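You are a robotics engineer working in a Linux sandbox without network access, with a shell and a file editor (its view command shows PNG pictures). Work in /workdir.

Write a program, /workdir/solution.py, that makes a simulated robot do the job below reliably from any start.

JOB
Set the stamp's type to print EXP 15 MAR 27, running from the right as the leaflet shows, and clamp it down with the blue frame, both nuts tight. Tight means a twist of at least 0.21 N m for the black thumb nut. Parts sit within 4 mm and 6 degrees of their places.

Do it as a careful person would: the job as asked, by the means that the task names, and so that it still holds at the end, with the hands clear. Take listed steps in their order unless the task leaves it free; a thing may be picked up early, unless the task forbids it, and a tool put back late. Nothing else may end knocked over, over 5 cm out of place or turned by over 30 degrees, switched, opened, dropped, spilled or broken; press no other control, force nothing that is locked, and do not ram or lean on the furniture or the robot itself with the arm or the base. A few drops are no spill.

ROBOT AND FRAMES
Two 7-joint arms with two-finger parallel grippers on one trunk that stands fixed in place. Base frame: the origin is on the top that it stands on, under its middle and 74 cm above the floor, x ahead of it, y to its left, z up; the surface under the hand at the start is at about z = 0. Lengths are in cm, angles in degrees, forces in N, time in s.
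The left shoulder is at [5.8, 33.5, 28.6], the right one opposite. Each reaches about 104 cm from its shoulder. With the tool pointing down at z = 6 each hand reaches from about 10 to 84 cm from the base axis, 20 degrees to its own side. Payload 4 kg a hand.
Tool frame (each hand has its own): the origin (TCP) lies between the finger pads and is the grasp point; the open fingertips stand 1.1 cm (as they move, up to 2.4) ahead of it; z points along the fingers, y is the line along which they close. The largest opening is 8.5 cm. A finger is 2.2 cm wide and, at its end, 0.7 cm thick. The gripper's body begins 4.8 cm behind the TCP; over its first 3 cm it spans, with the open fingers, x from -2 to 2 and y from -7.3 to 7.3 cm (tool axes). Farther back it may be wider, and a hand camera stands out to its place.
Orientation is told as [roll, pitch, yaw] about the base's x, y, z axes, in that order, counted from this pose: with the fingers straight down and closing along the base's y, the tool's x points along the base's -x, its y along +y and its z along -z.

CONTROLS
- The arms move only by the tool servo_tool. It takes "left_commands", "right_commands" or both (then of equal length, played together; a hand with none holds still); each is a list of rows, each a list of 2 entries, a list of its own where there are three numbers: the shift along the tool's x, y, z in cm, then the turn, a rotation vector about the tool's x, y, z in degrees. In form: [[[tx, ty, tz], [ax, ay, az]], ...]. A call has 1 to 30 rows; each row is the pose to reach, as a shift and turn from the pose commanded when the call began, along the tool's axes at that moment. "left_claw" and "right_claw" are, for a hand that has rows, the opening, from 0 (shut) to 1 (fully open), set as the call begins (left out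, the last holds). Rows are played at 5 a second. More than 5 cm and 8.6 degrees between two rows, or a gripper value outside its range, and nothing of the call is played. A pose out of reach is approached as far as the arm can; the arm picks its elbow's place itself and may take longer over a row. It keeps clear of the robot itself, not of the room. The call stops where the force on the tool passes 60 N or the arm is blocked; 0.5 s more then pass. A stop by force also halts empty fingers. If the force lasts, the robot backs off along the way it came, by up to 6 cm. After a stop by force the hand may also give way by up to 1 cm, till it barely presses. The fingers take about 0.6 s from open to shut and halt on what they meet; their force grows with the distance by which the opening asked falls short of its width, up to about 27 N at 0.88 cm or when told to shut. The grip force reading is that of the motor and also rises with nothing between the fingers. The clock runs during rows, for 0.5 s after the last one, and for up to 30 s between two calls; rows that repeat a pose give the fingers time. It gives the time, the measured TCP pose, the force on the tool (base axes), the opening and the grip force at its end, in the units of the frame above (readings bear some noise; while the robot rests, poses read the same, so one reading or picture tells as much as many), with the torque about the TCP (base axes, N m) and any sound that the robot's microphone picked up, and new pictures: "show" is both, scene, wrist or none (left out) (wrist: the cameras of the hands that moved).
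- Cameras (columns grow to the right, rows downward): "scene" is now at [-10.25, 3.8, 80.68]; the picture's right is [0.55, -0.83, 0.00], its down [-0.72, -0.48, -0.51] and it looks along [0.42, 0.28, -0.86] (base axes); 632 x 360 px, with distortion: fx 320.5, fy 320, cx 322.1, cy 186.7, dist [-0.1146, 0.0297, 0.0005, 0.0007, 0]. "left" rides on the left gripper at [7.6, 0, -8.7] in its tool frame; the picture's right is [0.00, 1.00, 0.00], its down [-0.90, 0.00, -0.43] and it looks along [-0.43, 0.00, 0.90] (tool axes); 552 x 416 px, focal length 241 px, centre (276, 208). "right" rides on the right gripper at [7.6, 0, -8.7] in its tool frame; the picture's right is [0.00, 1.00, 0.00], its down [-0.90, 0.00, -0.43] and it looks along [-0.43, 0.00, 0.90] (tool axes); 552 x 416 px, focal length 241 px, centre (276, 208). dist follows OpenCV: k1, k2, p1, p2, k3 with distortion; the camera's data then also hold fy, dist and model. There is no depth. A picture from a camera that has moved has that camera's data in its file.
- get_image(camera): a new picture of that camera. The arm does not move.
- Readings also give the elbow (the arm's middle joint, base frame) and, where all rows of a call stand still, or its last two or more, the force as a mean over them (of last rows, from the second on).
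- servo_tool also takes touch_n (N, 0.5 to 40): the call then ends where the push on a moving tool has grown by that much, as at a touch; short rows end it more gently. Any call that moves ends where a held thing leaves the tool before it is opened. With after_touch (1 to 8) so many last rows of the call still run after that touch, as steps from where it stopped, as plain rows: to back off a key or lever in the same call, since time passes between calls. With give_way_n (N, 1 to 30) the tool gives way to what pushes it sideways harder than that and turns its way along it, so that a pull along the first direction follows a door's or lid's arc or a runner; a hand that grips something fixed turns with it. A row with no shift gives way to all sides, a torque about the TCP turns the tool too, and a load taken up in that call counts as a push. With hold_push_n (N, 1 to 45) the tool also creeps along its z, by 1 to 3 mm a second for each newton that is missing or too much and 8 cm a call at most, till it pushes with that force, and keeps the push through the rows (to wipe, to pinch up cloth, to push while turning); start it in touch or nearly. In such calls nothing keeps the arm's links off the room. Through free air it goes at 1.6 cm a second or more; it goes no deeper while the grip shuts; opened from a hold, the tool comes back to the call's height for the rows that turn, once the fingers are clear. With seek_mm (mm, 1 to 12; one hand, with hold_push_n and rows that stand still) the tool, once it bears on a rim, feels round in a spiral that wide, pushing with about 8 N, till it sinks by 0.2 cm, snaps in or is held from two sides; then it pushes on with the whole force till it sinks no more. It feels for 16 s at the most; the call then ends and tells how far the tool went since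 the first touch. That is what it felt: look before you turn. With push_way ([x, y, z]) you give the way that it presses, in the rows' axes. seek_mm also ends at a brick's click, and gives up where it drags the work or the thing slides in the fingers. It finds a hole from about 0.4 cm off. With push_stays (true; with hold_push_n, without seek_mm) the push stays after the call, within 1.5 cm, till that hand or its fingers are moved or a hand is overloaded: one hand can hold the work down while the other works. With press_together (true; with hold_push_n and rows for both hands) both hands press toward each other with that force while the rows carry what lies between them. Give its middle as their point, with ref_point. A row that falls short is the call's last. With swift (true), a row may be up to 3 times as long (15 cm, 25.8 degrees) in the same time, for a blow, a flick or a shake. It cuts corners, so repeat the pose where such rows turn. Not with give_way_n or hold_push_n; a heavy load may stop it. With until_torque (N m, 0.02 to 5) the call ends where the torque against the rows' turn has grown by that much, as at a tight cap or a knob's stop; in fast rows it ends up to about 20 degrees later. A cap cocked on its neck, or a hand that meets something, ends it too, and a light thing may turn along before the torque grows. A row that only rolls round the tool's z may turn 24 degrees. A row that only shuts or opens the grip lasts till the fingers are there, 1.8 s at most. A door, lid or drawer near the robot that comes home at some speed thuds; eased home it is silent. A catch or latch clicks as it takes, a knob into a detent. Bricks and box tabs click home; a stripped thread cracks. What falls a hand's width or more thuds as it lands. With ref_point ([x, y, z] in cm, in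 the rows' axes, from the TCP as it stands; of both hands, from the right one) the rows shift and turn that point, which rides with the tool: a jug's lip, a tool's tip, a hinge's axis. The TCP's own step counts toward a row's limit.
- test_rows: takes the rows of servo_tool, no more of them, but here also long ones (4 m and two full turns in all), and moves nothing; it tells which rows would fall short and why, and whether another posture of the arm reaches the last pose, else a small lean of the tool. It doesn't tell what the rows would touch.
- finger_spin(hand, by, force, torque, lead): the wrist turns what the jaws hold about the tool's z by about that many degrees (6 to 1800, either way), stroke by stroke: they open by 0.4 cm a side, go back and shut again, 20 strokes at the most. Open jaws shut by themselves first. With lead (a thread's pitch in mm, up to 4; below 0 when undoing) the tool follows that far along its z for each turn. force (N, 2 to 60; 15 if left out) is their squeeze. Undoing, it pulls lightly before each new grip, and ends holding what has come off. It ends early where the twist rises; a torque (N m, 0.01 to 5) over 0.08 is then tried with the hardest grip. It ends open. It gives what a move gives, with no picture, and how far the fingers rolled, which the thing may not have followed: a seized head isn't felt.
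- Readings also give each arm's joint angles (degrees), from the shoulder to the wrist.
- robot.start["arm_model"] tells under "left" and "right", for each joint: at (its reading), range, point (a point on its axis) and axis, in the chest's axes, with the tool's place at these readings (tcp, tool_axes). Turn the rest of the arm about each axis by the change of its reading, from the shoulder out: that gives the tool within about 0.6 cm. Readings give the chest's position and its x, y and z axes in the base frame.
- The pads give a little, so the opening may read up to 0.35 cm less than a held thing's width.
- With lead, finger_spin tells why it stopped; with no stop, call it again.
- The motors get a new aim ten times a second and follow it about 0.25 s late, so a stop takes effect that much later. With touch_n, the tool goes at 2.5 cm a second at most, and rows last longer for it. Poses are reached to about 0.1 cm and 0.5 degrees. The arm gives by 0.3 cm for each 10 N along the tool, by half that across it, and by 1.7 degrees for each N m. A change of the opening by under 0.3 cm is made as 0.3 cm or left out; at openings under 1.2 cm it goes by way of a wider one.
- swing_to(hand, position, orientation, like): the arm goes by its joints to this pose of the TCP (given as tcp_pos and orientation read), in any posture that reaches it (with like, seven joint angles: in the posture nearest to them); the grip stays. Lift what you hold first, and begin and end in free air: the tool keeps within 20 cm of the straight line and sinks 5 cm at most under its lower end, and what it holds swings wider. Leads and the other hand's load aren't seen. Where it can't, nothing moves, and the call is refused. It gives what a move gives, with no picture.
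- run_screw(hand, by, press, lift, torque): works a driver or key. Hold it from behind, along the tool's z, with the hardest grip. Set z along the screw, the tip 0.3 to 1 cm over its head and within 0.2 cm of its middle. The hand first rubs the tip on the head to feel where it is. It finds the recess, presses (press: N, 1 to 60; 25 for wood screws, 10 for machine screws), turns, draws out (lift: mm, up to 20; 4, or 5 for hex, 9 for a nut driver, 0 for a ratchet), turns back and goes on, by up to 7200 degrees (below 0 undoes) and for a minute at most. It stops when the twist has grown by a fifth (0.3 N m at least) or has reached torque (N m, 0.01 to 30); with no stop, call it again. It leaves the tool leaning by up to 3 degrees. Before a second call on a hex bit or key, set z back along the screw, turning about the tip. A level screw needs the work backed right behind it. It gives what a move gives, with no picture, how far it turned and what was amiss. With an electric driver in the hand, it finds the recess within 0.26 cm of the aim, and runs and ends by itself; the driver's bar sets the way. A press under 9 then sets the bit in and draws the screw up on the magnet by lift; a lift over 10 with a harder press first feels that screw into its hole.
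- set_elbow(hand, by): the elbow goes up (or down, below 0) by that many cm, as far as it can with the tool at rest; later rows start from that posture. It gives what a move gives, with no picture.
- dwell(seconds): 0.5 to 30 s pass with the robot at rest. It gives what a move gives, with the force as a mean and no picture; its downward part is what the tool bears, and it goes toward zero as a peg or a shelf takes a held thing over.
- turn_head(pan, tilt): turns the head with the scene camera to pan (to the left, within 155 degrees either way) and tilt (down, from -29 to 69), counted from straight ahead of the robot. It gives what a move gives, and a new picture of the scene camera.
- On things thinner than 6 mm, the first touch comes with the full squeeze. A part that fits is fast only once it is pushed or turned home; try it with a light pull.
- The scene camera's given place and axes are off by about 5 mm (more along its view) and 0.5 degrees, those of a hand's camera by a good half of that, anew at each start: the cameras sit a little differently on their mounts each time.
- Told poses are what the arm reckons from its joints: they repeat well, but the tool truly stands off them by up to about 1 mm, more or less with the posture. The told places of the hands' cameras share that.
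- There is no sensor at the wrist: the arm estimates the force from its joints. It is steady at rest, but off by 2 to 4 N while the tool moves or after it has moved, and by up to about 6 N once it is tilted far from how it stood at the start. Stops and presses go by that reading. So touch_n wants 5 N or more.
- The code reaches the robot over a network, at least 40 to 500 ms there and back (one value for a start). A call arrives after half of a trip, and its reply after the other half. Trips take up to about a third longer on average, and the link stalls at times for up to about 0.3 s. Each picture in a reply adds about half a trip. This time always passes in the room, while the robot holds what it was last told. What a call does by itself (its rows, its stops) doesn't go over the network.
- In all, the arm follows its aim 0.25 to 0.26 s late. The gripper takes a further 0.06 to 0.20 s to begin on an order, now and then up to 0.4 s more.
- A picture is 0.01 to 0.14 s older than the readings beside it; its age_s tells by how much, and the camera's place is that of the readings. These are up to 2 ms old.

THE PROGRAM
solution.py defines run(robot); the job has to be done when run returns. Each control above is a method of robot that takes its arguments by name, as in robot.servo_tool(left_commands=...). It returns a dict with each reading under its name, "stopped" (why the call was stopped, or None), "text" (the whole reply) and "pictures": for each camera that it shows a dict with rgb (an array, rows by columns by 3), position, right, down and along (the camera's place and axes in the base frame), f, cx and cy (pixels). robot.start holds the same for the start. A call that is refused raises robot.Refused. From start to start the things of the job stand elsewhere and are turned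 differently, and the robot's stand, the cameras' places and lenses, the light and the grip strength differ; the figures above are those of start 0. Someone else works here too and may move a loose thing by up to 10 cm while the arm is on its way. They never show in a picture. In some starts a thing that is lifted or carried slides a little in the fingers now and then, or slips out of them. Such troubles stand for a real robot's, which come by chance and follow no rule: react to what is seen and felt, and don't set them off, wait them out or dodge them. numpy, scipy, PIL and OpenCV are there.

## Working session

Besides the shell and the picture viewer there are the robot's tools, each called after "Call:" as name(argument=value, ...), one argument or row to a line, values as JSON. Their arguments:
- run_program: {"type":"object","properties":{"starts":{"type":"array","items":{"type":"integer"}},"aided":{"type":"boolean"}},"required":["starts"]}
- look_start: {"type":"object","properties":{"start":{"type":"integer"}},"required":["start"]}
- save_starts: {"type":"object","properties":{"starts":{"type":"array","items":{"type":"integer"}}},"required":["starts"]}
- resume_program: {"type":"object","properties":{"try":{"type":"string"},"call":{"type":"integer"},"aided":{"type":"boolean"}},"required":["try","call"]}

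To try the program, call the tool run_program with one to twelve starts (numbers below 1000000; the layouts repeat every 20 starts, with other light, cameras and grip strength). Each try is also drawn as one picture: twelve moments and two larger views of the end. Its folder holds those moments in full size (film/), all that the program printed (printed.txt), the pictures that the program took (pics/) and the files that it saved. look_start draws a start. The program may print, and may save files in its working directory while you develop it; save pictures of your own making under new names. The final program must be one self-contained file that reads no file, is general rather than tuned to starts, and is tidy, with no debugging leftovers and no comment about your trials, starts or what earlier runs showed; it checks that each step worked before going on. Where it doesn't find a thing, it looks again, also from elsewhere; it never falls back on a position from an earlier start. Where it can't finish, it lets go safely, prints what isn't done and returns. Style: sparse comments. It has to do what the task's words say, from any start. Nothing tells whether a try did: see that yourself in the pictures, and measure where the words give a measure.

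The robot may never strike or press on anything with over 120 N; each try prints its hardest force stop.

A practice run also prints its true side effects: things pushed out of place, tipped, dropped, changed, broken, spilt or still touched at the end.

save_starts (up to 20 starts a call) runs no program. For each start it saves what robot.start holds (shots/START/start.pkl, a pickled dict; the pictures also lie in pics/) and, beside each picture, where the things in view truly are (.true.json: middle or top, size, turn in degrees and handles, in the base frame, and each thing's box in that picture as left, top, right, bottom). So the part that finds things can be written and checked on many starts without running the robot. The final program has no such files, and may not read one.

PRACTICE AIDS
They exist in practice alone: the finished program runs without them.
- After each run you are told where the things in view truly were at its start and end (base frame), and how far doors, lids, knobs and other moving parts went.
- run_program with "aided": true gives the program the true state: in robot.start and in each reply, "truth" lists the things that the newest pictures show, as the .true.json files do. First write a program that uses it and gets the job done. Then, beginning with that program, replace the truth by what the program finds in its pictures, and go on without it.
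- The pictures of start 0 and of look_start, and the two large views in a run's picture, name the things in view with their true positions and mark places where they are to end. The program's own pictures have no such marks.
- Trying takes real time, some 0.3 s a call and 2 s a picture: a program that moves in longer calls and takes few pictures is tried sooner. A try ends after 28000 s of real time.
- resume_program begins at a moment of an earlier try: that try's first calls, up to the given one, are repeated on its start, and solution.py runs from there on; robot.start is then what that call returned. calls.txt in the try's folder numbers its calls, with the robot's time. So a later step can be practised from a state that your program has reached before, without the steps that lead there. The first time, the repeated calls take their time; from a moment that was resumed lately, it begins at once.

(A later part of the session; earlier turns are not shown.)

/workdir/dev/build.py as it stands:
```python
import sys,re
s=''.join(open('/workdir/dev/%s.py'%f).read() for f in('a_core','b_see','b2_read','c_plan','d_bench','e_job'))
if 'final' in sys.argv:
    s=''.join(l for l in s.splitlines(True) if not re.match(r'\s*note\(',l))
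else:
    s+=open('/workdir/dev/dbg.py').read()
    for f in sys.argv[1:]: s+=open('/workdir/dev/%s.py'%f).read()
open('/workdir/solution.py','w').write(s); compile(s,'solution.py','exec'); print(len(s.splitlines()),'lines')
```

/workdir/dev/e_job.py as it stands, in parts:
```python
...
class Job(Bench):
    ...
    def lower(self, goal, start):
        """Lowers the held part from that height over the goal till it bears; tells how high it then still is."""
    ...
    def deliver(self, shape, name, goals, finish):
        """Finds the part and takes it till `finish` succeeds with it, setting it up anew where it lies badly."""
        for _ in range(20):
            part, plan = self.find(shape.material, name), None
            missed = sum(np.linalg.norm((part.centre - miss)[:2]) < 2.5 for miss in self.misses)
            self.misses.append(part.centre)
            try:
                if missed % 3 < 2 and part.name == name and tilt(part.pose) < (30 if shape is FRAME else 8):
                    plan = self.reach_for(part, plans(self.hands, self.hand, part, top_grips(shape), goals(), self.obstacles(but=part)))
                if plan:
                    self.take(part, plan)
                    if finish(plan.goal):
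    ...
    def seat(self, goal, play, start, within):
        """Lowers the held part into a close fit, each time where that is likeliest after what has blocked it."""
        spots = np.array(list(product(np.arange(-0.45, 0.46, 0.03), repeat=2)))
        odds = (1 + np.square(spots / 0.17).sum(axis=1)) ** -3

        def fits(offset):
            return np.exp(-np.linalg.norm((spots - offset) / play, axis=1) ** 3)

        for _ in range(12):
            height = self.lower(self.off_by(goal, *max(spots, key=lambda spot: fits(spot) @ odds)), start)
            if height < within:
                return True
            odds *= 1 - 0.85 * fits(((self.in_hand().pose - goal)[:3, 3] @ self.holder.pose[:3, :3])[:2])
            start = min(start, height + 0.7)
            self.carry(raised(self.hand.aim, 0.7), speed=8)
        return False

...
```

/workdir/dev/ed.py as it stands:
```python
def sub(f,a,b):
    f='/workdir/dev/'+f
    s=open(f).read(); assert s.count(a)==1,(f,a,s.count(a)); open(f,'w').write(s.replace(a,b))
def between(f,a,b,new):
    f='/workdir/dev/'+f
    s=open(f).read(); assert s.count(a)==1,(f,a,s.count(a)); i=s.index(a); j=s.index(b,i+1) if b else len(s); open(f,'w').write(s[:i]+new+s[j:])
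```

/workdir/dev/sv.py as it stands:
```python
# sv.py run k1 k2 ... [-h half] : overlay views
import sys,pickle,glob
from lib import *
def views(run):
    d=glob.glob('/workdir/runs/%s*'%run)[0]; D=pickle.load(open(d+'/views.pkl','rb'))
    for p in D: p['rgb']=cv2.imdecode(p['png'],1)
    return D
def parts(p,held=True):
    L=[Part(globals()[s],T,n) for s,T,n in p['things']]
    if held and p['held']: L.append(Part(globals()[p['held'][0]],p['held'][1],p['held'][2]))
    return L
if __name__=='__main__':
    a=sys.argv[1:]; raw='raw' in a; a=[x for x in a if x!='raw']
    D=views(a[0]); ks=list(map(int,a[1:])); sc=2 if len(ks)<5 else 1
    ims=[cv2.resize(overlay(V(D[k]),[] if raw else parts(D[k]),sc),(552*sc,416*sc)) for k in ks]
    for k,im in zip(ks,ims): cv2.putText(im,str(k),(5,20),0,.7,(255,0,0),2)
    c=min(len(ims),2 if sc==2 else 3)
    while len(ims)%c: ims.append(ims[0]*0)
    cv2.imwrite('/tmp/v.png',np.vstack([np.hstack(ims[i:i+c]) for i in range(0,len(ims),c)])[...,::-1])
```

```bash
cd /workdir/dev; python - <<'E'
from ed import *
sub('e_job.py',"""        for _ in range(12):
            height = self.lower(""","""        for _ in range(20):
            height = self.lower(""")
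E
cat mkf.py; cat f_faults.py | head -60; grep -h "SLIP" ../runs/02[279]*/log.txt ../runs/030*/log.txt | awk '{printf "%s %s %s %s | ", $3,$4,$5,$6}'
```

```text
import sys
src='''

import os as _os, re as _re
_F = %s
def _faults():
    if 'faults' not in _S:
        key = tuple(round(v) for v in _S['job'].robot.start['left_tcp_pos'][:2]) + tuple(round(v) for v in _S['job'].robot.start['right_tcp_pos'][:2])
        _say('cwd', _os.getcwd(), key)
        m = _re.search(r'start(\\d+)', _os.getcwd())
        _S['faults'] = list(_F.get(int(m[1]) if m else -1, _F.get('any', [])))
        print('faults', _S['faults'])
    return _S['faults']
def _pop(name, kinds):
    for f in _faults():
        if f[0] == name and f[1] in kinds:
            _faults().remove(f); note('FAULT', str(f)); return f
def _fool(self, f):
    c = self.holder.pose[:3, 3]
    self.shift_holder(Part(HOLDER, shift(f[2], f[3]) @ shift(*c) @ turn(z=f[4]) @ shift(*-c) @ self.holder.pose))
_bo = Job.bring_over
def _bring(self, goal, aside=(0, 0)):
    f = _pop(self.held.name, ('drop', 'fool'))
    if f and f[1] == 'drop':
        T = lifted(self.held.at(goal @ shift(*f[3])), self.grip)
        T = self.hand.between(self.hand.aim, T, [f[2]])[0]
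        self.hand.move(raised(T @ turn(*f[4]), 0.02 * np.linalg.norm(f[4])))
        self.hand.grip(self.grip.width + 2); self.hand.grip(0)
        self.check_hold()
    elif f:
        local = inv(self.holder.pose) @ goal
        _fool(self, f); goal = self.holder.pose @ local
    return _bo(self, goal, aside)
Job.bring_over = _bring
_rp = Job.restaging_plans
def _restage(self, part):
    if part.shape is not FRAME and _pop('any', ('drag',)):
        self.loose.remove(part); self.clue = part.centre; self.drag(part); raise Mishap
    yield from _rp(self, part)
Job.restaging_plans = _restage
_ti = Job.tighten
def _tighten(self, x):
    f = _pop('tighten', ('fool',))
    if f: _fool(self, f)
    _ti(self, x)
    if x < 0 and _pop('again', ('tighten',)): _ti(self, -x)
Job.tighten = _tighten
'''%open('/workdir/dev/faults.txt').read().strip()
open('/workdir/dev/f_faults.py','w').write(src)


import os as _os, re as _re
_F = {331:[('EXP','drop',0.18,(0,0),(40,0,0)),('5','drop',0.25,(0,0),(45,0,0))],
 322:[('EXP','drop',0.2,(0,0),(40,0,0)),('any','drag'),('MAR','drop',0.3,(0,0),(-40,0,0))],
 323:[('blank','drop',0.2,(0,0),(45,0,0)),('any','drag'),('2','drop',0.85,(0,0),(40,0,0))],
 336:[('1','drop',0.15,(0,0),(40,0,0)),('7','drop',0.9,(0,2.5),(40,0,0)),('any','drag')],
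 329:[('EXP','drop',0.3,(0,0),(-40,0,0)),('1','drop',0.95,(0,-3),(0,40,0))],
 188:[('frame','drop',1.0,(-3,0),(0,0,0)),('frame','drop',1.0,(0,2),(0,0,0))],
 195:[('frame','drop',0.62,(0,0),(0,0,0))],
 311:[]}
def _faults():
    if 'faults' not in _S:
        key = tuple(round(v) for v in _S['job'].robot.start['left_tcp_pos'][:2]) + tuple(round(v) for v in _S['job'].robot.start['right_tcp_pos'][:2])
        _say('cwd', _os.getcwd(), key)
        m = _re.search(r'start(\d+)', _os.getcwd())
        _S['faults'] = list(_F.get(int(m[1]) if m else -1, _F.get('any', [])))
        print('faults', _S['faults'])
    return _S['faults']
def _pop(name, kinds):
    for f in _faults():
        if f[0] == name and f[1] in kinds:
            _faults().remove(f); note('FAULT', str(f)); return f
def _fool(self, f):
    c = self.holder.pose[:3, 3]
    self.shift_holder(Part(HOLDER, shift(f[2], f[3]) @ shift(*c) @ turn(z=f[4]) @ shift(*-c) @ self.holder.pose))
_bo = Job.bring_over
def _bring(self, goal, aside=(0, 0)):
    f = _pop(self.held.name, ('drop', 'fool'))
    if f and f[1] == 'drop':
        T = lifted(self.held.at(goal @ shift(*f[3])), self.grip)
        T = self.hand.between(self.hand.aim, T, [f[2]])[0]
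        self.hand.move(raised(T @ turn(*f[4]), 0.02 * np.linalg.norm(f[4])))
        self.hand.grip(self.grip.width + 2); self.hand.grip(0)
        self.check_hold()
    elif f:
        local = inv(self.holder.pose) @ goal
        _fool(self, f); goal = self.holder.pose @ local
    return _bo(self, goal, aside)
Job.bring_over = _bring
_rp = Job.restaging_plans
def _restage(self, part):
    if part.shape is not FRAME and _pop('any', ('drag',)):
        self.loose.remove(part); self.clue = part.centre; self.drag(part); raise Mishap
    yield from _rp(self, part)
Job.restaging_plans = _restage
_ti = Job.tighten
def _tighten(self, x):
    f = _pop('tighten', ('fool',))
    if f: _fool(self, f)
    _ti(self, x)
    if x < 0 and _pop('again', ('tighten',)): _ti(self, -x)
Job.tighten = _tighten
MAR [28.15 4.04 7.30] | MAR [30.24 3.41 7.27] | 7 [27.00 28.57 7.33] | EXP [35.33 32.66 7.12] | blank [24.43 13.02 7.14] | EXP [32.73 21.27 7.30] | EXP [30.25 13.33 7.34] | blank [24.79 5.45 7.06] | 5 [24.97 6.10 7.32] | 1 [25.06 -5.09 7.34] | EXP [32.85 21.37 7.46] | 7 [29.15 -5.98 7.38] | MAR [24.89 8.31 7.30] | 
```

```bash
cd /workdir/dev; python - <<'E'
import numpy as np
r=np.random.default_rng(5)
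N=['EXP','blank','1','5','MAR','2','7']; F={}
for s in (440,441,444,445,446,448,450,453,455,457,458,459):
    F[s]=[]
    for n in r.choice(N,3,replace=False):
        u=r.random(); fr=0.03 if u<.15 else 1.0 if u<.45 else round(float(r.uniform(.1,.98)),2)
        F[s].append((str(n),'drop',fr,(0,0),tuple(int(v) for v in r.normal(0,[9,9,1]))))
open('faults.txt','w').write(str(F)); print(F)
E
python mkf.py; python build.py f_faults
```

```text
{440: [('MAR', 'drop', 1.0, (0, 0), (10, 0, 0)), ('5', 'drop', 0.03, (0, 0), (6, 14, 0)), ('EXP', 'drop', 1.0, (0, 0), (-8, 14, 0))], 441: [('MAR', 'drop', 0.7, (0, 0), (-4, -6, 0)), ('2', 'drop', 0.16, (0, 0), (3, 7, -1)), ('1', 'drop', 0.87, (0, 0), (-1, -11, 0))], 444: [('EXP', 'drop', 1.0, (0, 0), (-9, -12, 0)), ('1', 'drop', 0.49, (0, 0), (6, -17, 0)), ('5', 'drop', 0.55, (0, 0), (0, -17, 0))], 445: [('2', 'drop', 0.42, (0, 0), (-9, -2, 0)), ('blank', 'drop', 0.31, (0, 0), (21, 5, 0)), ('7', 'drop', 0.3, (0, 0), (0, 12, 0))], 446: [('7', 'drop', 1.0, (0, 0), (-1, 2, 0)), ('MAR', 'drop', 0.64, (0, 0), (-11, -10, -1)), ('5', 'drop', 0.23, (0, 0), (-8, -10, 0))], 448: [('7', 'drop', 0.38, (0, 0), (-2, 0, 0)), ('5', 'drop', 0.92, (0, 0), (-4, -11, -1)), ('1', 'drop', 1.0, (0, 0), (-3, 2, 0))], 450: [('blank', 'drop', 0.03, (0, 0), (-3, 0, 1)), ('EXP', 'drop', 0.19, (0, 0), (15, 3, 0)), ('7', 'drop', 0.03, (0, 0), (0, -5, 0))], 453: [('MAR', 'drop', 0.5, (0, 0), (3, 16, -1)), ('7', 'drop', 0.45, (0, 0), (-9, -9, 0)), ('blank', 'drop', 0.71, (0, 0), (0, 6, 0))], 455: [('2', 'drop', 1.0, (0, 0), (5, 1, 0)), ('5', 'drop', 1.0, (0, 0), (-3, 7, 0)), ('blank', 'drop', 0.43, (0, 0), (-13, 17, 1))], 457: [('EXP', 'drop', 0.74, (0, 0), (-3, -4, 1)), ('1', 'drop', 0.03, (0, 0), (-2, -2, 0)), ('blank', 'drop', 0.12, (0, 0), (9, 5, 0))], 458: [('1',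 'drop', 0.64, (0, 0), (17, 8, 0)), ('7', 'drop', 1.0, (0, 0), (12, -21, 0)), ('MAR', 'drop', 1.0, (0, 0), (5, -1, 0))], 459: [('2', 'drop', 0.24, (0, 0), (-8, 24, 0)), ('EXP', 'drop', 0.54, (0, 0), (4, 9, 0)), ('1', 'drop', 0.91, (0, 0), (2, 16, 0))]}
2004 lines
```

Call:
run_program(
  starts=[440,441,444,445,446,448,450,453,455,457,458,459],
  aided=true,
)

```text
start 440: the program ran to its end; ended at 1343 s after 577 calls; force stops 0; side effects: none; picture: runs/031_start440/film.png
truly, at the start (base frame, cm): type holder middle [25.0, 15.8, 2.4], turned -90.0 degrees; expiry type middle [32.8, 41.3, 2.0], turned -90.0 degrees; blank type middle [21.2, 41.3, 1.8], turned -90.0 degrees; one type middle [27.0, 38.9, 2.0], turned -90.0 degrees; five type middle [21.2, 46.8, 2.0], turned -90.0 degrees; march type middle [32.8, 34.9, 2.0], turned -90.0 degrees; two type middle [27.0, 34.1, 2.0], turned -90.0 degrees; seven type middle [27.0, 48.5, 2.0], turned -90.0 degrees; clamp frame middle [24.2, -6.2, 2.1], turned -13.0 degrees; black thumb nut middle [18.3, -11.7, 1.3], turned 167.0 degrees; black thumb nut middle [27.0, -13.7, 1.3], turned 167.0 degrees; april type middle [32.8, 47.7, 2.0], turned -90.0 degrees; date stamp leaflet middle [55.6, 15.7, 13.3], turned -87.0 degrees; four type middle [27.0, 43.7, 2.0], turned -90.0 degrees; type tray middle [27.0, 41.3, 0.6], turned -90.0 degrees; clamp tray middle [23.6, -8.6, 0.9], turned -103.0 degrees
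truly, at the end (base frame, cm): type holder middle [25.0, 15.8, 2.4], turned -90.0 degrees; expiry type middle [25.0, 10.8, 2.8], turned -90.0 degrees; blank type middle [25.0, 13.1, 2.6], turned -90.0 degrees; one type middle [25.0, 14.4, 2.8], turned -90.0 degrees; five type middle [25.0, 15.7, 2.8], turned -90.0 degrees; march type middle [25.0, 18.0, 2.8], turned -90.0 degrees; two type middle [25.0, 20.3, 2.8], turned -90.0 degrees; seven type middle [25.0, 21.6, 2.8], turned -89.0 degrees; clamp frame middle [25.0, 15.8, 2.8], turned -90.0 degrees; black thumb nut middle [25.0, 25.8, 3.8], turned 169.0 degrees; black thumb nut middle [25.0, 5.8, 3.8], turned 158.0 degrees
faults [('MAR', 'drop', 1.0, (0, 0), (10, 0, 0)), ('5', 'drop', 0.03, (0, 0), (6, 14, 0)), ('EXP', 'drop', 1.0, (0, 0), (-8, 14, 0))]
Done: the type is set for EXP 15 MAR 27 and clamped, both nuts tight.

start 441: the program ran to its end; ended at 1254 s after 479 calls; force stops 0; side effects: none; picture: runs/031_start441/film.png
truly, at the start (base frame, cm): type holder middle [25.0, -4.2, 2.4], turned -90.0 degrees; expiry type middle [35.2, 23.0, 2.0], turned -90.0 degrees; blank type middle [23.6, 23.1, 1.8], turned -90.0 degrees; one type middle [29.4, 20.6, 2.0], turned -90.0 degrees; five type middle [23.6, 28.6, 2.0], turned -90.0 degrees; march type middle [35.2, 16.6, 2.0], turned -90.0 degrees; two type middle [29.4, 15.8, 2.0], turned -90.0 degrees; seven type middle [29.4, 30.2, 2.0], turned -90.0 degrees; clamp frame middle [27.4, -26.7, 2.1], turned 1.0 degrees; black thumb nut middle [23.0, -33.5, 1.3], turned -179.0 degrees; black thumb nut middle [32.0, -33.3, 1.3], turned -179.0 degrees; date stamp leaflet middle [57.9, -9.1, 13.3], turned -91.0 degrees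; april type middle [35.2, 29.4, 2.0], turned -90.0 degrees; four type middle [29.4, 25.4, 2.0], turned -90.0 degrees; type tray middle [29.4, 23.0, 0.6], turned -90.0 degrees; eight type middle [23.6, 17.6, 2.0], turned -90.0 degrees
truly, at the end (base frame, cm): type holder middle [25.0, -4.2, 2.4], turned -90.0 degrees; expiry type middle [25.0, -9.2, 2.8], turned -90.0 degrees; blank type middle [24.9, -6.9, 2.6], turned -90.0 degrees; one type middle [25.0, -5.6, 2.8], turned -90.0 degrees; march type middle [25.0, -2.0, 2.8], turned -90.0 degrees; two type middle [25.0, 0.3, 2.8], turned -90.0 degrees; seven type middle [24.9, 1.6, 2.8], turned -90.0 degrees; clamp frame middle [24.9, -4.3, 2.8], turned -90.0 degrees; black thumb nut middle [24.9, -14.2, 3.8], turned -179.0 degrees; black thumb nut middle [25.0, 5.8, 3.8], turned 175.0 degrees
faults [('MAR', 'drop', 0.7, (0, 0), (-4, -6, 0)), ('2', 'drop', 0.16, (0, 0), (3, 7, -1)), ('1', 'drop', 0.87, (0, 0), (-1, -11, 0))]
Done: the type is set for EXP 15 MAR 27 and clamped, both nuts tight.

start 444: the program ran to its end; ended at 1210 s after 497 calls; force stops 0; side effects: none; picture: runs/031_start444/film.png
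truly, at the start (base frame, cm): type holder middle [21.5, -10.7, 2.4], turned -178.0 degrees; expiry type middle [35.8, 23.6, 2.0], turned -86.0 degrees; blank type middle [24.2, 22.9, 1.8], turned -86.0 degrees; one type middle [30.2, 20.9, 2.0], turned -86.0 degrees; five type middle [23.9, 28.4, 2.0], turned -86.0 degrees; march type middle [36.2, 17.3, 2.0], turned -86.0 degrees; two type middle [30.5, 16.1, 2.0], turned -86.0 degrees; seven type middle [29.5, 30.4, 2.0], turned -86.0 degrees; clamp frame middle [27.4, -25.3, 2.1], turned -5.0 degrees; black thumb nut middle [22.4, -31.6, 1.3], turned 175.0 degrees; black thumb nut middle [31.4, -32.3, 1.3], turned 175.0 degrees; date stamp leaflet middle [56.3, 1.1, 13.3], turned -94.0 degrees; four type middle [29.8, 25.7, 2.0], turned -86.0 degrees; april type middle [35.4, 30.0, 2.0], turned -86.0 degrees; type tray middle [30.0, 23.3, 0.6], turned -86.0 degrees; eight type middle [24.6, 17.4, 2.0], turned -86.0 degrees
truly, at the end (base frame, cm): type holder middle [21.5, -10.7, 2.4], turned -178.0 degrees; expiry type middle [16.5, -10.8, 2.8], turned -178.0 degrees; blank type middle [18.8, -10.7, 2.6], turned -178.0 degrees; one type middle [20.1, -10.7, 2.8], turned -178.0 degrees; five type middle [21.4, -10.6, 2.8], turned -178.0 degrees; march type middle [23.7, -10.5, 2.8], turned -178.0 degrees; clamp frame middle [21.4, -10.6, 2.8], turned -178.0 degrees; black thumb nut middle [11.5, -11.0, 3.8], turned 117.0 degrees; black thumb nut middle [31.5, -10.3, 3.8], turned -180.0 degrees
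faults [('EXP', 'drop', 1.0, (0, 0), (-9, -12, 0)), ('1', 'drop', 0.49, (0, 0), (6, -17, 0)), ('5', 'drop', 0.55, (0, 0), (0, -17, 0))]
Done: the type is set for EXP 15 MAR 27 and clamped, both nuts tight.

start 445: the program ran to its end; ended at 1130 s after 482 calls; force stops 0; side effects: none; picture: runs/031_start445/film.png
truly, at the start (base frame, cm): type holder middle [23.9, -13.8, 2.4], turned 170.0 degrees; expiry type middle [32.8, 21.3, 2.0], turned -90.0 degrees; blank type middle [21.2, 21.3, 1.8], turned -90.0 degrees; one type middle [27.0, 18.9, 2.0], turned -90.0 degrees; five type middle [21.2, 26.8, 2.0], turned -90.0 degrees; march type middle [32.8, 14.9, 2.0], turned -90.0 degrees; two type middle [27.0, 14.1, 2.0], turned -90.0 degrees; seven type middle [27.0, 28.5, 2.0], turned -90.0 degrees; clamp frame middle [26.7, -26.1, 2.1], turned 0.0 degrees; black thumb nut middle [22.2, -32.8, 1.3], turned 180.0 degrees; black thumb nut middle [31.2, -32.8, 1.3], turned 180.0 degrees; date stamp leaflet middle [56.4, 6.5, 13.3], turned -91.0 degrees; clamp tray middle [26.7, -28.6, 0.9], turned -90.0 degrees; april type middle [32.8, 27.7, 2.0], turned -90.0 degrees; four type middle [27.0, 23.7, 2.0], turned -90.0 degrees; type tray middle [27.0, 21.3, 0.6], turned -90.0 degrees
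truly, at the end (base frame, cm): type holder middle [23.9, -13.8, 2.4], turned 170.0 degrees; expiry type middle [19.0, -12.9, 2.8], turned 170.0 degrees; one type middle [22.5, -13.6, 2.8], turned 170.0 degrees; five type middle [23.8, -13.8, 2.8], turned 170.0 degrees; march type middle [26.0, -14.2, 2.8], turned 170.0 degrees; two type middle [28.3, -14.6, 2.8], turned 170.0 degrees; seven type middle [29.6, -14.8, 2.8], turned 170.0 degrees; clamp frame middle [23.9, -13.8, 2.8], turned 170.0 degrees; black thumb nut middle [14.0, -12.0, 3.8], turned 143.0 degrees; black thumb nut middle [33.7, -15.6, 3.8], turned 172.0 degrees
faults [('2', 'drop', 0.42, (0, 0), (-9, -2, 0)), ('blank', 'drop', 0.31, (0, 0), (21, 5, 0)), ('7', 'drop', 0.3, (0, 0), (0, 12, 0))]
Done: the type is set for EXP 15 MAR 27 and clamped, both nuts tight.

start 446: the program ran to its end; ended at 1490 s after 617 calls; force stops 0; side effects: none; picture: runs/031_start446/film.png
truly, at the start (base frame, cm): type holder middle [25.0, 5.8, 2.4], turned -90.0 degrees; expiry type middle [36.6, 31.9, 2.0], turned -93.0 degrees; blank type middle [25.0, 32.5, 1.8], turned -93.0 degrees; one type middle [30.7, 29.8, 2.0], turned -93.0 degrees; five type middle [25.3, 38.0, 2.0], turned -93.0 degrees; march type middle [36.3, 25.5, 2.0], turned -93.0 degrees; two type middle [30.4, 25.0, 2.0], turned -93.0 degrees; seven type middle [31.1, 39.4, 2.0], turned -93.0 degrees; clamp frame middle [24.5, -15.8, 2.1], turned 4.0 degrees; black thumb nut middle [20.5, -22.8, 1.3], turned -176.0 degrees; black thumb nut middle [29.5, -22.2, 1.3], turned -176.0 degrees; date stamp leaflet middle [55.6, -2.4, 13.3], turned -83.0 degrees; april type middle [36.9, 38.3, 2.0], turned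 -93.0 degrees; clamp tray middle [24.7, -18.3, 0.9], turned -86.0 degrees; four type middle [30.9, 34.6, 2.0], turned -93.0 degrees; eight type middle [24.7, 27.0, 2.0], turned -93.0 degrees
truly, at the end (base frame, cm): type holder middle [25.0, 5.8, 2.4], turned -90.0 degrees; expiry type middle [25.0, 0.8, 2.8], turned -90.0 degrees; blank type middle [25.0, 3.1, 2.6], turned -90.0 degrees; one type middle [25.0, 4.4, 2.8], turned -90.0 degrees; march type middle [25.0, 8.0, 2.8], turned -90.0 degrees; two type middle [25.0, 10.3, 2.8], turned -90.0 degrees; seven type middle [25.0, 11.6, 2.8], turned -90.0 degrees; clamp frame middle [25.0, 5.8, 2.8], turned -90.0 degrees; black thumb nut middle [25.0, -4.2, 3.8], turned -171.0 degrees; black thumb nut middle [25.0, 15.8, 3.8], turned 162.0 degrees
faults [('7', 'drop', 1.0, (0, 0), (-1, 2, 0)), ('MAR', 'drop', 0.64, (0, 0), (-11, -10, -1)), ('5', 'drop', 0.23, (0, 0), (-8, -10, 0))]
Done: the type is set for EXP 15 MAR 27 and clamped, both nuts tight.

start 448: the program ran to its end; ended at 959 s after 410 calls; force stops 0; side effects: none; picture: runs/031_start448/film.png
truly, at the start (base frame, cm): type holder middle [25.0, -4.2, 2.4], turned -90.0 degrees; expiry type middle [32.8, 21.3, 2.0], turned -90.0 degrees; blank type middle [21.2, 21.3, 1.8], turned -90.0 degrees; one type middle [27.0, 18.9, 2.0], turned -90.0 degrees; five type middle [21.2, 26.8, 2.0], turned -90.0 degrees; march type middle [32.8, 14.9, 2.0], turned -90.0 degrees; two type middle [27.0, 14.1, 2.0], turned -90.0 degrees; seven type middle [27.0, 28.5, 2.0], turned -90.0 degrees; clamp frame middle [28.0, -26.3, 2.1], turned 5.0 degrees; black thumb nut middle [24.1, -33.4, 1.3], turned -175.0 degrees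; black thumb nut middle [33.1, -32.6, 1.3], turned -175.0 degrees; date stamp leaflet middle [56.9, 0.5, 13.3], turned -90.0 degrees; april type middle [32.8, 27.7, 2.0], turned -90.0 degrees; clamp tray middle [28.2, -28.8, 0.9], turned -85.0 degrees; four type middle [27.0, 23.7, 2.0], turned -90.0 degrees; type tray middle [27.0, 21.3, 0.6], turned -90.0 degrees
truly, at the end (base frame, cm): type holder middle [24.9, -4.2, 2.4], turned -90.0 degrees; expiry type middle [24.9, -9.2, 2.8], turned -90.0 degrees; blank type middle [24.9, -6.9, 2.6], turned -90.0 degrees; one type middle [24.9, -5.6, 2.8], turned -90.0 degrees; five type middle [24.9, -4.3, 2.8], turned -90.0 degrees; march type middle [24.9, -2.0, 2.8], turned -90.0 degrees; two type middle [24.9, 0.3, 2.8], turned -90.0 degrees; seven type middle [25.0, 1.6, 2.8], turned -90.0 degrees; clamp frame middle [24.9, -4.3, 2.8], turned -90.0 degrees; black thumb nut middle [24.9, -14.2, 3.8], turned 174.0 degrees; black thumb nut middle [24.9, 5.8, 3.8], turned 177.0 degrees
faults [('7', 'drop', 0.38, (0, 0), (-2, 0, 0)), ('5', 'drop', 0.92, (0, 0), (-4, -11, -1)), ('1', 'drop', 1.0, (0, 0), (-3, 2, 0))]
Done: the type is set for EXP 15 MAR 27 and clamped, both nuts tight.

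start 450: the program ran to its end; ended at 999 s after 344 calls; force stops 0; side effects: none; picture: runs/031_start450/film.png
truly, at the start (base frame, cm): type holder middle [25.0, -4.2, 2.4], turned -90.0 degrees; expiry type middle [32.8, 21.3, 2.0], turned -90.0 degrees; blank type middle [21.2, 21.3, 1.8], turned -90.0 degrees; one type middle [27.0, 18.9, 2.0], turned -90.0 degrees; five type middle [21.2, 26.8, 2.0], turned -90.0 degrees; march type middle [32.8, 14.9, 2.0], turned -90.0 degrees; two type middle [27.0, 14.1, 2.0], turned -90.0 degrees; seven type middle [27.0, 28.5, 2.0], turned -90.0 degrees; clamp frame middle [27.2, -25.5, 2.1], turned 4.0 degrees; black thumb nut middle [23.1, -32.5, 1.3], turned -176.0 degrees; black thumb nut middle [32.1, -31.9, 1.3], turned -176.0 degrees; date stamp leaflet middle [56.4, 3.0, 13.3], turned -85.0 degrees; april type middle [32.8, 27.7, 2.0], turned -90.0 degrees; four type middle [27.0, 23.7, 2.0], turned -90.0 degrees; type tray middle [27.0, 21.3, 0.6], turned -90.0 degrees; eight type middle [21.2, 15.8, 2.0], turned -90.0 degrees
truly, at the end (base frame, cm): type holder middle [25.0, -4.2, 2.4], turned -90.0 degrees; expiry type middle [25.0, -9.2, 2.8], turned -90.0 degrees; blank type middle [25.0, -6.9, 2.6], turned -90.0 degrees; one type middle [25.0, -5.6, 2.8], turned -90.0 degrees; five type middle [25.0, -4.3, 2.8], turned -90.0 degrees; march type middle [25.0, -2.0, 2.8], turned -90.0 degrees; two type middle [25.0, 0.3, 2.8], turned -90.0 degrees; seven type middle [25.0, 1.6, 2.8], turned -90.0 degrees; clamp frame middle [24.9, -4.3, 2.8], turned -90.0 degrees; black thumb nut middle [24.9, -14.2, 3.8], turned 158.0 degrees; black thumb nut middle [25.0, 5.8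, 3.8], turned 174.0 degrees
faults [('blank', 'drop', 0.03, (0, 0), (-3, 0, 1)), ('EXP', 'drop', 0.19, (0, 0), (15, 3, 0)), ('7', 'drop', 0.03, (0, 0), (0, -5, 0))]
Done: the type is set for EXP 15 MAR 27 and clamped, both nuts tight.

start 453: the program ran to its end; ended at 559 s after 432 calls; force stops 0; side effects: none; picture: runs/031_start453/film.png
truly, at the start (base frame, cm): type holder middle [25.0, 15.8, 2.4], turned -90.0 degrees; expiry type middle [34.5, 43.9, 2.0], turned -84.0 degrees; blank type middle [23.0, 42.7, 1.8], turned -84.0 degrees; one type middle [29.0, 40.9, 2.0], turned -84.0 degrees; march type middle [35.2, 37.5, 2.0], turned -84.0 degrees; two type middle [29.5, 36.1, 2.0], turned -84.0 degrees; seven type middle [28.0, 50.5, 2.0], turned -84.0 degrees; clamp frame middle [22.0, -6.1, 2.1], turned 12.0 degrees; black thumb nut middle [19.0, -13.6, 1.3], turned -168.0 degrees; black thumb nut middle [27.8, -11.7, 1.3], turned -168.0 degrees; date stamp leaflet middle [51.1, 7.8, 13.3], turned -86.0 degrees; april type middle [33.9, 50.3, 2.0], turned -84.0 degrees; four type middle [28.5, 45.7, 2.0], turned -84.0 degrees; type tray middle [28.8, 43.3, 0.6], turned -84.0 degrees; clamp tray middle [22.5, -8.6, 0.9], turned -78.0 degrees; eight type middle [23.5, 37.2, 2.0], turned -84.0 degrees
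truly, at the end (base frame, cm): type holder middle [25.0, 15.8, 2.4], turned -90.0 degrees; expiry type middle [25.0, 10.8, 2.8], turned -90.0 degrees; blank type middle [25.0, 21.3, 2.1], turned -85.0 degrees; one type middle [29.0, 40.9, 2.0], turned -84.0 degrees; five type middle [22.4, 48.2, 2.0], turned -84.0 degrees; march type middle [35.2, 37.5, 2.0], turned -84.0 degrees; two type middle [29.5, 36.1, 2.0], turned -84.0 degrees; seven type middle [28.0, 50.5, 2.0], turned -84.0 degrees; clamp frame middle [22.0, -6.1, 2.1], turned 12.0 degrees; black thumb nut middle [19.0, -13.6, 1.3], turned -168.0 degrees; black thumb nut middle [27.8, -11.7, 1.3], turned -168.0 degrees
faults [('MAR', 'drop', 0.5, (0, 0), (3, 16, -1)), ('7', 'drop', 0.45, (0, 0), (-9, -9, 0)), ('blank', 'drop', 0.71, (0, 0), (0, 6, 0))]
Stopped at setting the type: it went wrong too often. Not done: setting the type, laying the frame on, putting the right nut on, tightening the right nut, putting the left nut on, tightening the left nut, checking the stamp, tidying the spare type.

start 455: the program ran to its end; ended at 1416 s after 653 calls; force stops 0; side effects: none; picture: runs/031_start455/film.png
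truly, at the start (base frame, cm): type holder middle [21.7, -3.0, 2.4], turned -172.0 degrees; expiry type middle [27.8, 31.3, 2.0], turned -90.0 degrees; blank type middle [16.2, 31.3, 1.8], turned -90.0 degrees; one type middle [22.0, 28.9, 2.0], turned -90.0 degrees; five type middle [16.2, 36.8, 2.0], turned -90.0 degrees; march type middle [27.8, 24.9, 2.0], turned -90.0 degrees; two type middle [22.0, 24.1, 2.0], turned -90.0 degrees; seven type middle [22.0, 38.5, 2.0], turned -90.0 degrees; clamp frame middle [23.1, -16.1, 2.1], turned 2.0 degrees; black thumb nut middle [18.8, -22.9, 1.3], turned -178.0 degrees; black thumb nut middle [27.8, -22.7, 1.3], turned -178.0 degrees; date stamp leaflet middle [52.0, 0.8, 13.3], turned -94.0 degrees; clamp tray middle [23.2, -18.6, 0.9], turned -88.0 degrees; april type middle [27.8, 37.7, 2.0], turned -90.0 degrees; four type middle [22.0, 33.7, 2.0], turned -90.0 degrees; type tray middle [22.0, 31.3, 0.6], turned -90.0 degrees
truly, at the end (base frame, cm): type holder middle [21.7, -2.9, 2.4], turned -171.0 degrees; expiry type middle [16.8, -3.6, 2.8], turned -171.0 degrees; blank type middle [19.1, -3.3, 2.6], turned -171.0 degrees; one type middle [20.3, -3.1, 2.8], turned -171.0 degrees; five type middle [21.6, -2.9, 2.8], turned -171.0 degrees; march type middle [23.9, -2.6, 2.8], turned -171.0 degrees; two type middle [26.2, -2.3, 2.8], turned -171.0 degrees; seven type middle [27.5, -2.1, 2.8], turned -172.0 degrees; clamp frame middle [21.8, -2.9, 2.8], turned -172.0 degrees; black thumb nut middle [11.8, -4.4, 3.8], turned -173.0 degrees; black thumb nut middle [31.6, -1.5, 3.8], turned -178.0 degrees
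faults [('2', 'drop', 1.0, (0, 0), (5, 1, 0)), ('5', 'drop', 1.0, (0, 0), (-3, 7, 0)), ('blank', 'drop', 0.43, (0, 0), (-13, 17, 1))]
Done: the type is set for EXP 15 MAR 27 and clamped, both nuts tight.

start 457: the program ran to its end; ended at 1050 s after 440 calls; force stops 0; side effects: none; picture: runs/031_start457/film.png
truly, at the start (base frame, cm): type holder middle [25.0, 5.8, 2.4], turned -90.0 degrees; expiry type middle [34.9, 33.5, 2.0], turned -85.0 degrees; blank type middle [23.4, 32.5, 1.8], turned -85.0 degrees; one type middle [29.3, 30.6, 2.0], turned -85.0 degrees; five type middle [22.9, 38.0, 2.0], turned -85.0 degrees; march type middle [35.4, 27.1, 2.0], turned -85.0 degrees; two type middle [29.7, 25.8, 2.0], turned -85.0 degrees; seven type middle [28.5, 40.2, 2.0], turned -85.0 degrees; clamp frame middle [24.7, -15.5, 2.1], turned -9.0 degrees; black thumb nut middle [19.2, -21.4, 1.3], turned 171.0 degrees; black thumb nut middle [28.1, -22.8, 1.3], turned 171.0 degrees; april type middle [34.4, 39.8, 2.0], turned -85.0 degrees; date stamp leaflet middle [57.3, 0.8, 13.3], turned -88.0 degrees; four type middle [28.9, 35.4, 2.0], turned -85.0 degrees; type tray middle [29.1, 33.0, 0.6], turned -85.0 degrees; clamp tray middle [24.3, -17.9, 0.9], turned -99.0 degrees
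truly, at the end (base frame, cm): type holder middle [25.0, 5.8, 2.4], turned -90.0 degrees; expiry type middle [24.9, 0.8, 2.8], turned -90.0 degrees; one type middle [25.0, 4.4, 2.8], turned -90.0 degrees; five type middle [24.9, 5.7, 2.8], turned -90.0 degrees; march type middle [25.0, 8.0, 2.8], turned -90.0 degrees; two type middle [24.9, 10.3, 2.8], turned -90.0 degrees; seven type middle [24.9, 11.6, 2.8], turned -90.0 degrees; clamp frame middle [25.0, 5.7, 2.8], turned -90.0 degrees; black thumb nut middle [25.0, -4.2, 3.8], turned 142.0 degrees; black thumb nut middle [24.9, 15.8, 3.8], turned -163.0 degrees
faults [('EXP', 'drop', 0.74, (0, 0), (-3, -4, 1)), ('1', 'drop', 0.03, (0, 0), (-2, -2, 0)), ('blank', 'drop', 0.12, (0, 0), (9, 5, 0))]
Done: the type is set for EXP 15 MAR 27 and clamped, both nuts tight.

start 458: the program ran to its end; ended at 1177 s after 537 calls; force stops 0; side effects: none; picture: runs/031_start458/film.png
truly, at the start (base frame, cm): type holder middle [22.8, -11.0, 2.4], turned -4.0 degrees; expiry type middle [32.8, 21.3, 2.0], turned -90.0 degrees; blank type middle [21.2, 21.3, 1.8], turned -90.0 degrees; one type middle [27.0, 18.9, 2.0], turned -90.0 degrees; five type middle [21.2, 26.8, 2.0], turned -90.0 degrees; march type middle [32.8, 14.9, 2.0], turned -90.0 degrees; two type middle [27.0, 14.1, 2.0], turned -90.0 degrees; seven type middle [27.0, 28.5, 2.0], turned -90.0 degrees; clamp frame middle [26.5, -25.5, 2.1], turned 7.0 degrees; black thumb nut middle [22.8, -32.7, 1.3], turned -173.0 degrees; black thumb nut middle [31.8, -31.6, 1.3], turned -173.0 degrees; april type middle [32.8, 27.7, 2.0], turned -90.0 degrees; date stamp leaflet middle [58.3, -0.9, 13.3], turned -90.0 degrees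; four type middle [27.0, 23.7, 2.0], turned -90.0 degrees; type tray middle [27.0, 21.3, 0.6], turned -90.0 degrees; clamp tray middle [26.8, -28.0, 0.9], turned -83.0 degrees
truly, at the end (base frame, cm): type holder middle [22.8, -11.0, 2.4], turned -4.0 degrees; expiry type middle [27.8, -11.3, 2.8], turned -4.0 degrees; blank type middle [25.5, -11.2, 2.6], turned -4.0 degrees; one type middle [24.2, -11.1, 2.8], turned -4.0 degrees; five type middle [22.9, -11.0, 2.8], turned -4.0 degrees; march type middle [20.6, -10.8, 2.8], turned -4.0 degrees; two type middle [18.3, -10.6, 2.8], turned -4.0 degrees; seven type middle [17.0, -10.5, 2.8], turned -5.0 degrees; clamp frame middle [22.8, -10.9, 2.8], turned -4.0 degrees; black thumb nut middle [32.8, -11.7, 3.8], turned 179.0 degrees; black thumb nut middle [12.8, -10.2, 3.8], turned 119.0 degrees
faults [('1', 'drop', 0.64, (0, 0), (17, 8, 0)), ('7', 'drop', 1.0, (0, 0), (12, -21, 0)), ('MAR', 'drop', 1.0, (0, 0), (5, -1, 0))]
Done: the type is set for EXP 15 MAR 27 and clamped, both nuts tight.

start 459: the program ran to its end; ended at 1302 s after 520 calls; force stops 0; side effects: none; picture: runs/031_start459/film.png
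truly, at the start (base frame, cm): type holder middle [25.0, -4.2, 2.4], turned -90.0 degrees; expiry type middle [35.2, 23.8, 2.0], turned -86.0 degrees; blank type middle [23.7, 23.0, 1.8], turned -86.0 degrees; one type middle [29.6, 21.0, 2.0], turned -86.0 degrees; five type middle [23.3, 28.5, 2.0], turned -86.0 degrees; march type middle [35.7, 17.4, 2.0], turned -86.0 degrees; two type middle [29.9, 16.2, 2.0], turned -86.0 degrees; seven type middle [29.0, 30.6, 2.0], turned -86.0 degrees; clamp frame middle [26.1, -26.3, 2.1], turned 6.0 degrees; black thumb nut middle [22.3, -33.4, 1.3], turned -174.0 degrees; black thumb nut middle [31.2, -32.5, 1.3], turned -174.0 degrees; date stamp leaflet middle [54.4, 6.5, 13.3], turned -83.0 degrees; april type middle [34.8, 30.2, 2.0], turned -86.0 degrees; four type middle [29.3, 25.8, 2.0], turned -86.0 degrees; type tray middle [29.4, 23.4, 0.6], turned -86.0 degrees; eight type middle [24.0, 17.6, 2.0], turned -86.0 degrees
truly, at the end (base frame, cm): type holder middle [25.0, -4.2, 2.4], turned -90.0 degrees; expiry type middle [25.1, -9.2, 2.8], turned -90.0 degrees; one type middle [25.1, -5.6, 2.8], turned -90.0 degrees; march type middle [25.0, -2.0, 2.8], turned -90.0 degrees; two type middle [25.1, 0.3, 2.8], turned -90.0 degrees; seven type middle [25.0, 1.6, 2.8], turned -91.0 degrees; clamp frame middle [25.1, -4.2, 2.8], turned -90.0 degrees; black thumb nut middle [25.0, -14.2, 3.8], turned -165.0 degrees; black thumb nut middle [25.0, 5.8, 3.8], turned -171.0 degrees
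faults [('2', 'drop', 0.24, (0, 0), (-8, 24, 0)), ('EXP', 'drop', 0.54, (0, 0), (4, 9, 0)), ('1', 'drop', 0.91, (0, 0), (2, 16, 0))]
Done: the type is set for EXP 15 MAR 27 and clamped, both nuts tight.
```

```bash
cd /workdir/runs; awk '/FAULT/,0' 031_start453/log.txt | grep -E "\* (plan|inspect|snatch|drag|gripped|mishap|SLIP|lowered|blob)|T blank|confirm blank|confirm None" | cut -c1-110 | awk 'NR<=52'; cat ../dev/crops.py | head -20
```

```text
  T blank type [24.5, 22.1, 7.3] -88.0 6
  T blank type [24.7, 22.2, 3.7] -90.0 0
  * SLIP blank [24.42 22.17 7.30]
  * mishap
  * blob [24.36 21.30 1.80] 4.19 (blank [24.40 21.66 2.45] 98.86 0.00) 1.01
  * plan blank right lean 0.00 0.00 width 1.60 4.40 cost 0
  * confirm blank blank [24.83 21.47 2.45] [0.44 -0.19 0.00] 4.47 1.08
  T blank type [24.8, 22.3, 3.7] -85.0 1
  * gripped 2.21 1.60 0.04 0.05
  T blank type [25.0, 20.8, 2.1] -90.0 90
  * mishap
  * blob [24.84 20.64 1.80] 5.20 (None [24.91 20.81 1.95] -91.59 90.00) 1.06
  * inspect 3 (None [24.90 20.80 1.95] -91.73 90.00) 1.09
  * snatch [24.90 20.80 2.50]
  * plan None right lean 0.00 0.00 width 4.40 5.80 cost 0
  * gripped 0.00 4.40 0.01 -0.01
  * mishap
  * blob [24.82 20.63 1.80] 5.27 (None [24.98 20.93 2.21] -91.31 90.00) 1.03
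  * inspect 3 (None [24.92 20.80 1.95] -91.79 90.00) 1.10
  * snatch [24.92 20.80 2.50]
  * plan None right lean 0.00 0.00 width 4.40 5.80 cost 0
  * gripped 0.00 4.40 -0.02 -0.01
  * mishap
  * blob [24.82 20.69 1.80] 5.29 (None [24.94 20.94 2.21] -90.17 90.00) 1.04
  * inspect 3 (None [24.90 20.80 1.95] -91.41 90.00) 1.10
  * drag [24.90 20.80 4.99] [-0.02 -1.00 0.00]
  T blank type [25.0, 20.8, 2.0] -51.0 90
  T blank type [25.0, 20.1, 2.0] 87.0 90
  T blank type [25.0, 19.9, 2.1] -91.0 90
  * blob [24.81 19.90 1.80] 5.21 (None [24.91 19.85 1.95] -92.55 90.00) 1.04
  * inspect 3 (None [24.96 19.93 2.21] -91.67 90.00) 1.00
  * plan None right lean 7.50 7.50 width 2.30 3.70 cost 5.64
  * confirm None None [25.07 19.82 2.21] [0.11 -0.10 0.00] 0.30 1.13
  T blank type [25.0, 19.9, 2.1] -101.0 90
  T blank type [25.0, 19.9, 2.1] -106.0 90
  T blank type [25.0, 19.9, 2.1] -118.0 90
  T blank type [25.0, 20.1, 2.0] -176.0 90
  * gripped 0.00 2.30 -0.07 -0.51
  T blank type [25.0, 20.9, 2.1] -83.0 90
  * mishap
  * blob [24.84 20.79 1.80] 5.29 (None [25.04 21.01 2.21] -83.94 90.00) 1.07
  * inspect 3 (None [24.97 20.85 1.95] -85.58 90.00) 1.10
  * drag [24.97 20.85 4.99] [0.08 -1.00 0.00]
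  T blank type [25.0, 20.9, 2.1] -86.0 90
  T blank type [25.1, 20.3, 2.0] 94.0 90
  T blank type [25.1, 20.2, 2.1] -83.0 90
  * blob [24.81 20.24 1.80] 5.49 (None [25.00 20.20 1.95] -84.49 90.00) 1.01
  * inspect 3 (None [25.00 20.19 1.95] -84.94 90.00) 1.08
  * plan None right lean 0.00 0.00 width 2.30 5.10 cost 10.00
  * confirm None None [25.02 20.17 1.95] [0.01 -0.01 0.00] 0.10 1.14
  T blank type [25.1, 20.2, 2.1] -75.0 90
  T blank type [25.1, 20.3, 2.0] -27.0 90
# crops.py run name k... : crops round a truth thing, raw + layer
from sv import *
run,name,mat=sys.argv[1:4]; D=views(run); ims=[]
for k in map(int,sys.argv[4:]):
    p=D[k]; v=V(p); t=p['truth'][[n for n in p['truth'] if n.startswith(name)][0]]
    c=v.project(np.array(t['centre'])).astype(int); h=70 if mat!='blue' else 200
    cr=lambda im: cv2.resize(np.pad(im,((h,h),(h,h),(0,0)))[max(0,c[1]):max(0,c[1])+2*h,max(0,c[0]):max(0,c[0])+2*h],(240,240),interpolation=cv2.INTER_CUBIC)
    ims.append(np.vstack([cr(p['rgb']),cr(np.repeat((v.layers[mat]*255).astype(np.uint8)[...,None],3,2))]))
cv2.imwrite('/tmp/v.png',np.hstack(ims)[...,::-1])
```

```bash
cd /workdir/runs; awk '/FAULT/,0' 031_start453/log.txt | grep -E -A9 "plan None right lean (7.5|0.00 0.00 width 2.3)" | grep -E "^#.*(uch_n|claw)|gripped|plan" | sed -E 's/J\[.*E\[[^]]*\]//' | cut -c1-150 | head -24; awk '/FAULT/,0' 031_start453/log.txt | grep -E "\* (plan|snatch|drag|gripped)" | cut -c1-70 | tail -22 | tr '\n' '|'; grep -n "lean 7.50 7.50" -B3 031_start453/log.txt | grep -o "LOOK[0-9]*"
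```

```text
  * plan None right lean 7.50 7.50 width 2.30 3.70 cost 5.64
#148 217s servo r [25.25, 19.88, 8.66] [0.5, -7.4, 178.1] F[1.1, 1.6, 0.5] o3.77  _claw=0.44   
#152 221s servo r [25.37, 19.77, 4.99] [0.3, -7.3, 178.2] F[1.8, -0.6, 3.7] o3.77  uch_n=8   
#154 222s servo r [25.36, 20.1, 4.84] [-0.3, -7.2, 178.3] F[-0.1, 1.7, 9.6] o3.88  uch_n=8   
  * plan None right lean 0.00 0.00 width 2.30 5.10 cost 10.00
#193 274s servo r [24.96, 20.22, 8.65] [0.5, -0.1, -174.5] F[1.1, 1.2, -0.2] o5.13  _claw=0.6   
#197 278s servo r [24.98, 20.13, 4.95] [0.6, -0.1, -175.0] F[1.1, 2.6, 1.1] o5.13  uch_n=8   
#198 279s servo r [24.95, 20.16, 4.64] [0.4, -0.1, -174.9] F[0.6, 2.7, 3.7] o5.17  uch_n=8   
#199 280s servo r [24.99, 20.38, 5.05] [0.2, 0.0, -174.9] F[1.1, 2.7, 9.5] o0.00  _claw=0.0   
  * gripped 0.00 2.30 -0.07 -0.51|  * drag [24.97 20.85 4.99] [0.08 -1.00 0.00]|  * plan None right lean 0.00 0.00 width 2.30 5.10 cost 10.00|  * gripped 0.00 2.30 -0.07 -0.10|  * plan None right lean 0.00 0.00 width 2.60 5.40 cost 10.00|  * gripped 0.00 2.60 -0.05 -0.10|  * snatch [25.14 21.19 2.50]|  * plan None right lean 0.00 0.00 width 2.20 5.00 cost 5.50|  * gripped 0.00 2.20 -0.06 -0.06|  * plan None right lean 14.09 45.00 width 2.20 5.00 cost 12.28|  * gripped 0.00 2.20 0.00 -0.00|  * drag [25.06 21.37 5.99] [-0.33 -0.94 0.00]|  * plan None right lean 0.00 0.00 width 2.20 5.00 cost 5.50|  * plan None right lean 0.00 0.00 width 2.20 5.00 cost 5.50|  * gripped 0.00 2.20 0.01 -0.02|  * snatch [25.04 21.37 2.50]|  * plan None right lean 19.42 22.50 width 2.20 5.00 cost 11.10|  * gripped 0.00 2.20 0.01 -0.05|  * snatch [24.93 21.11 2.50]|  * drag [25.04 21.36 5.99] [-0.33 -0.94 0.00]|  * plan None right lean 27.13 15.00 width 2.20 5.00 cost 10.70|  * gripped 0.00 2.20 -0.05 0.00|LOOK30
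```

```bash
cd /workdir/dev; python crops.py 031_start453 blank brass 28 29 30 31; awk '/FAULT/,0' ../runs/031_start453/log.txt | grep -E "\* (inspect)|T blank" | cut -c1-90 | tail -32 | sed 's/  */ /g' | tr '\n' '|'
```

```text
 * inspect 3 (None [24.90 20.80 1.95] -91.41 90.00) 1.10| T blank type [25.0, 20.8, 2.0] -51.0 90| T blank type [25.0, 20.1, 2.0] 87.0 90| T blank type [25.0, 19.9, 2.1] -91.0 90| * inspect 3 (None [24.96 19.93 2.21] -91.67 90.00) 1.00| T blank type [25.0, 19.9, 2.1] -101.0 90| T blank type [25.0, 19.9, 2.1] -106.0 90| T blank type [25.0, 19.9, 2.1] -118.0 90| T blank type [25.0, 20.1, 2.0] -176.0 90| T blank type [25.0, 20.9, 2.1] -83.0 90| * inspect 3 (None [24.97 20.85 1.95] -85.58 90.00) 1.10| T blank type [25.0, 20.9, 2.1] -86.0 90| T blank type [25.1, 20.3, 2.0] 94.0 90| T blank type [25.1, 20.2, 2.1] -83.0 90| * inspect 3 (None [25.00 20.19 1.95] -84.94 90.00) 1.08| T blank type [25.1, 20.2, 2.1] -75.0 90| T blank type [25.1, 20.3, 2.0] -27.0 90| T blank type [25.0, 20.4, 2.1] -83.0 90| * inspect 3 (None [24.97 20.49 1.95] -85.61 90.00) 1.02| T blank type [25.0, 20.4, 2.1] -76.0 90| T blank type [25.0, 20.8, 2.0] 2.0 90| T blank type [25.0, 21.3, 2.1] -85.0 90| * inspect 3 (blank [25.14 21.19 1.69] 13.14 90.00) 0.97| * inspect 3 (None [25.04 21.36 2.45] -107.00 180.00) 0.96| * inspect 3 (None [24.98 21.34 2.82] 102.92 130.24) 0.98| * inspect 3 (None [25.06 21.37 2.45] -109.32 180.00) 0.98| * inspect 3 (None [25.07 21.37 2.45] -107.01 180.00) 0.98| * inspect 3 (None [25.04 21.37 2.45] -107.15 180.00) 0.98| * inspect 3 (None [25.05 21.32 2.75] 97.04 130.24) 0.99| * inspect 3 (None [24.93 21.11 1.69] 5.46 90.00) 0.97| * inspect 3 (None [25.04 21.36 2.45] -109.42 180.00) 0.97| * inspect 3 (None [24.99 21.42 2.76] 103.30 130.49) 0.97|
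```

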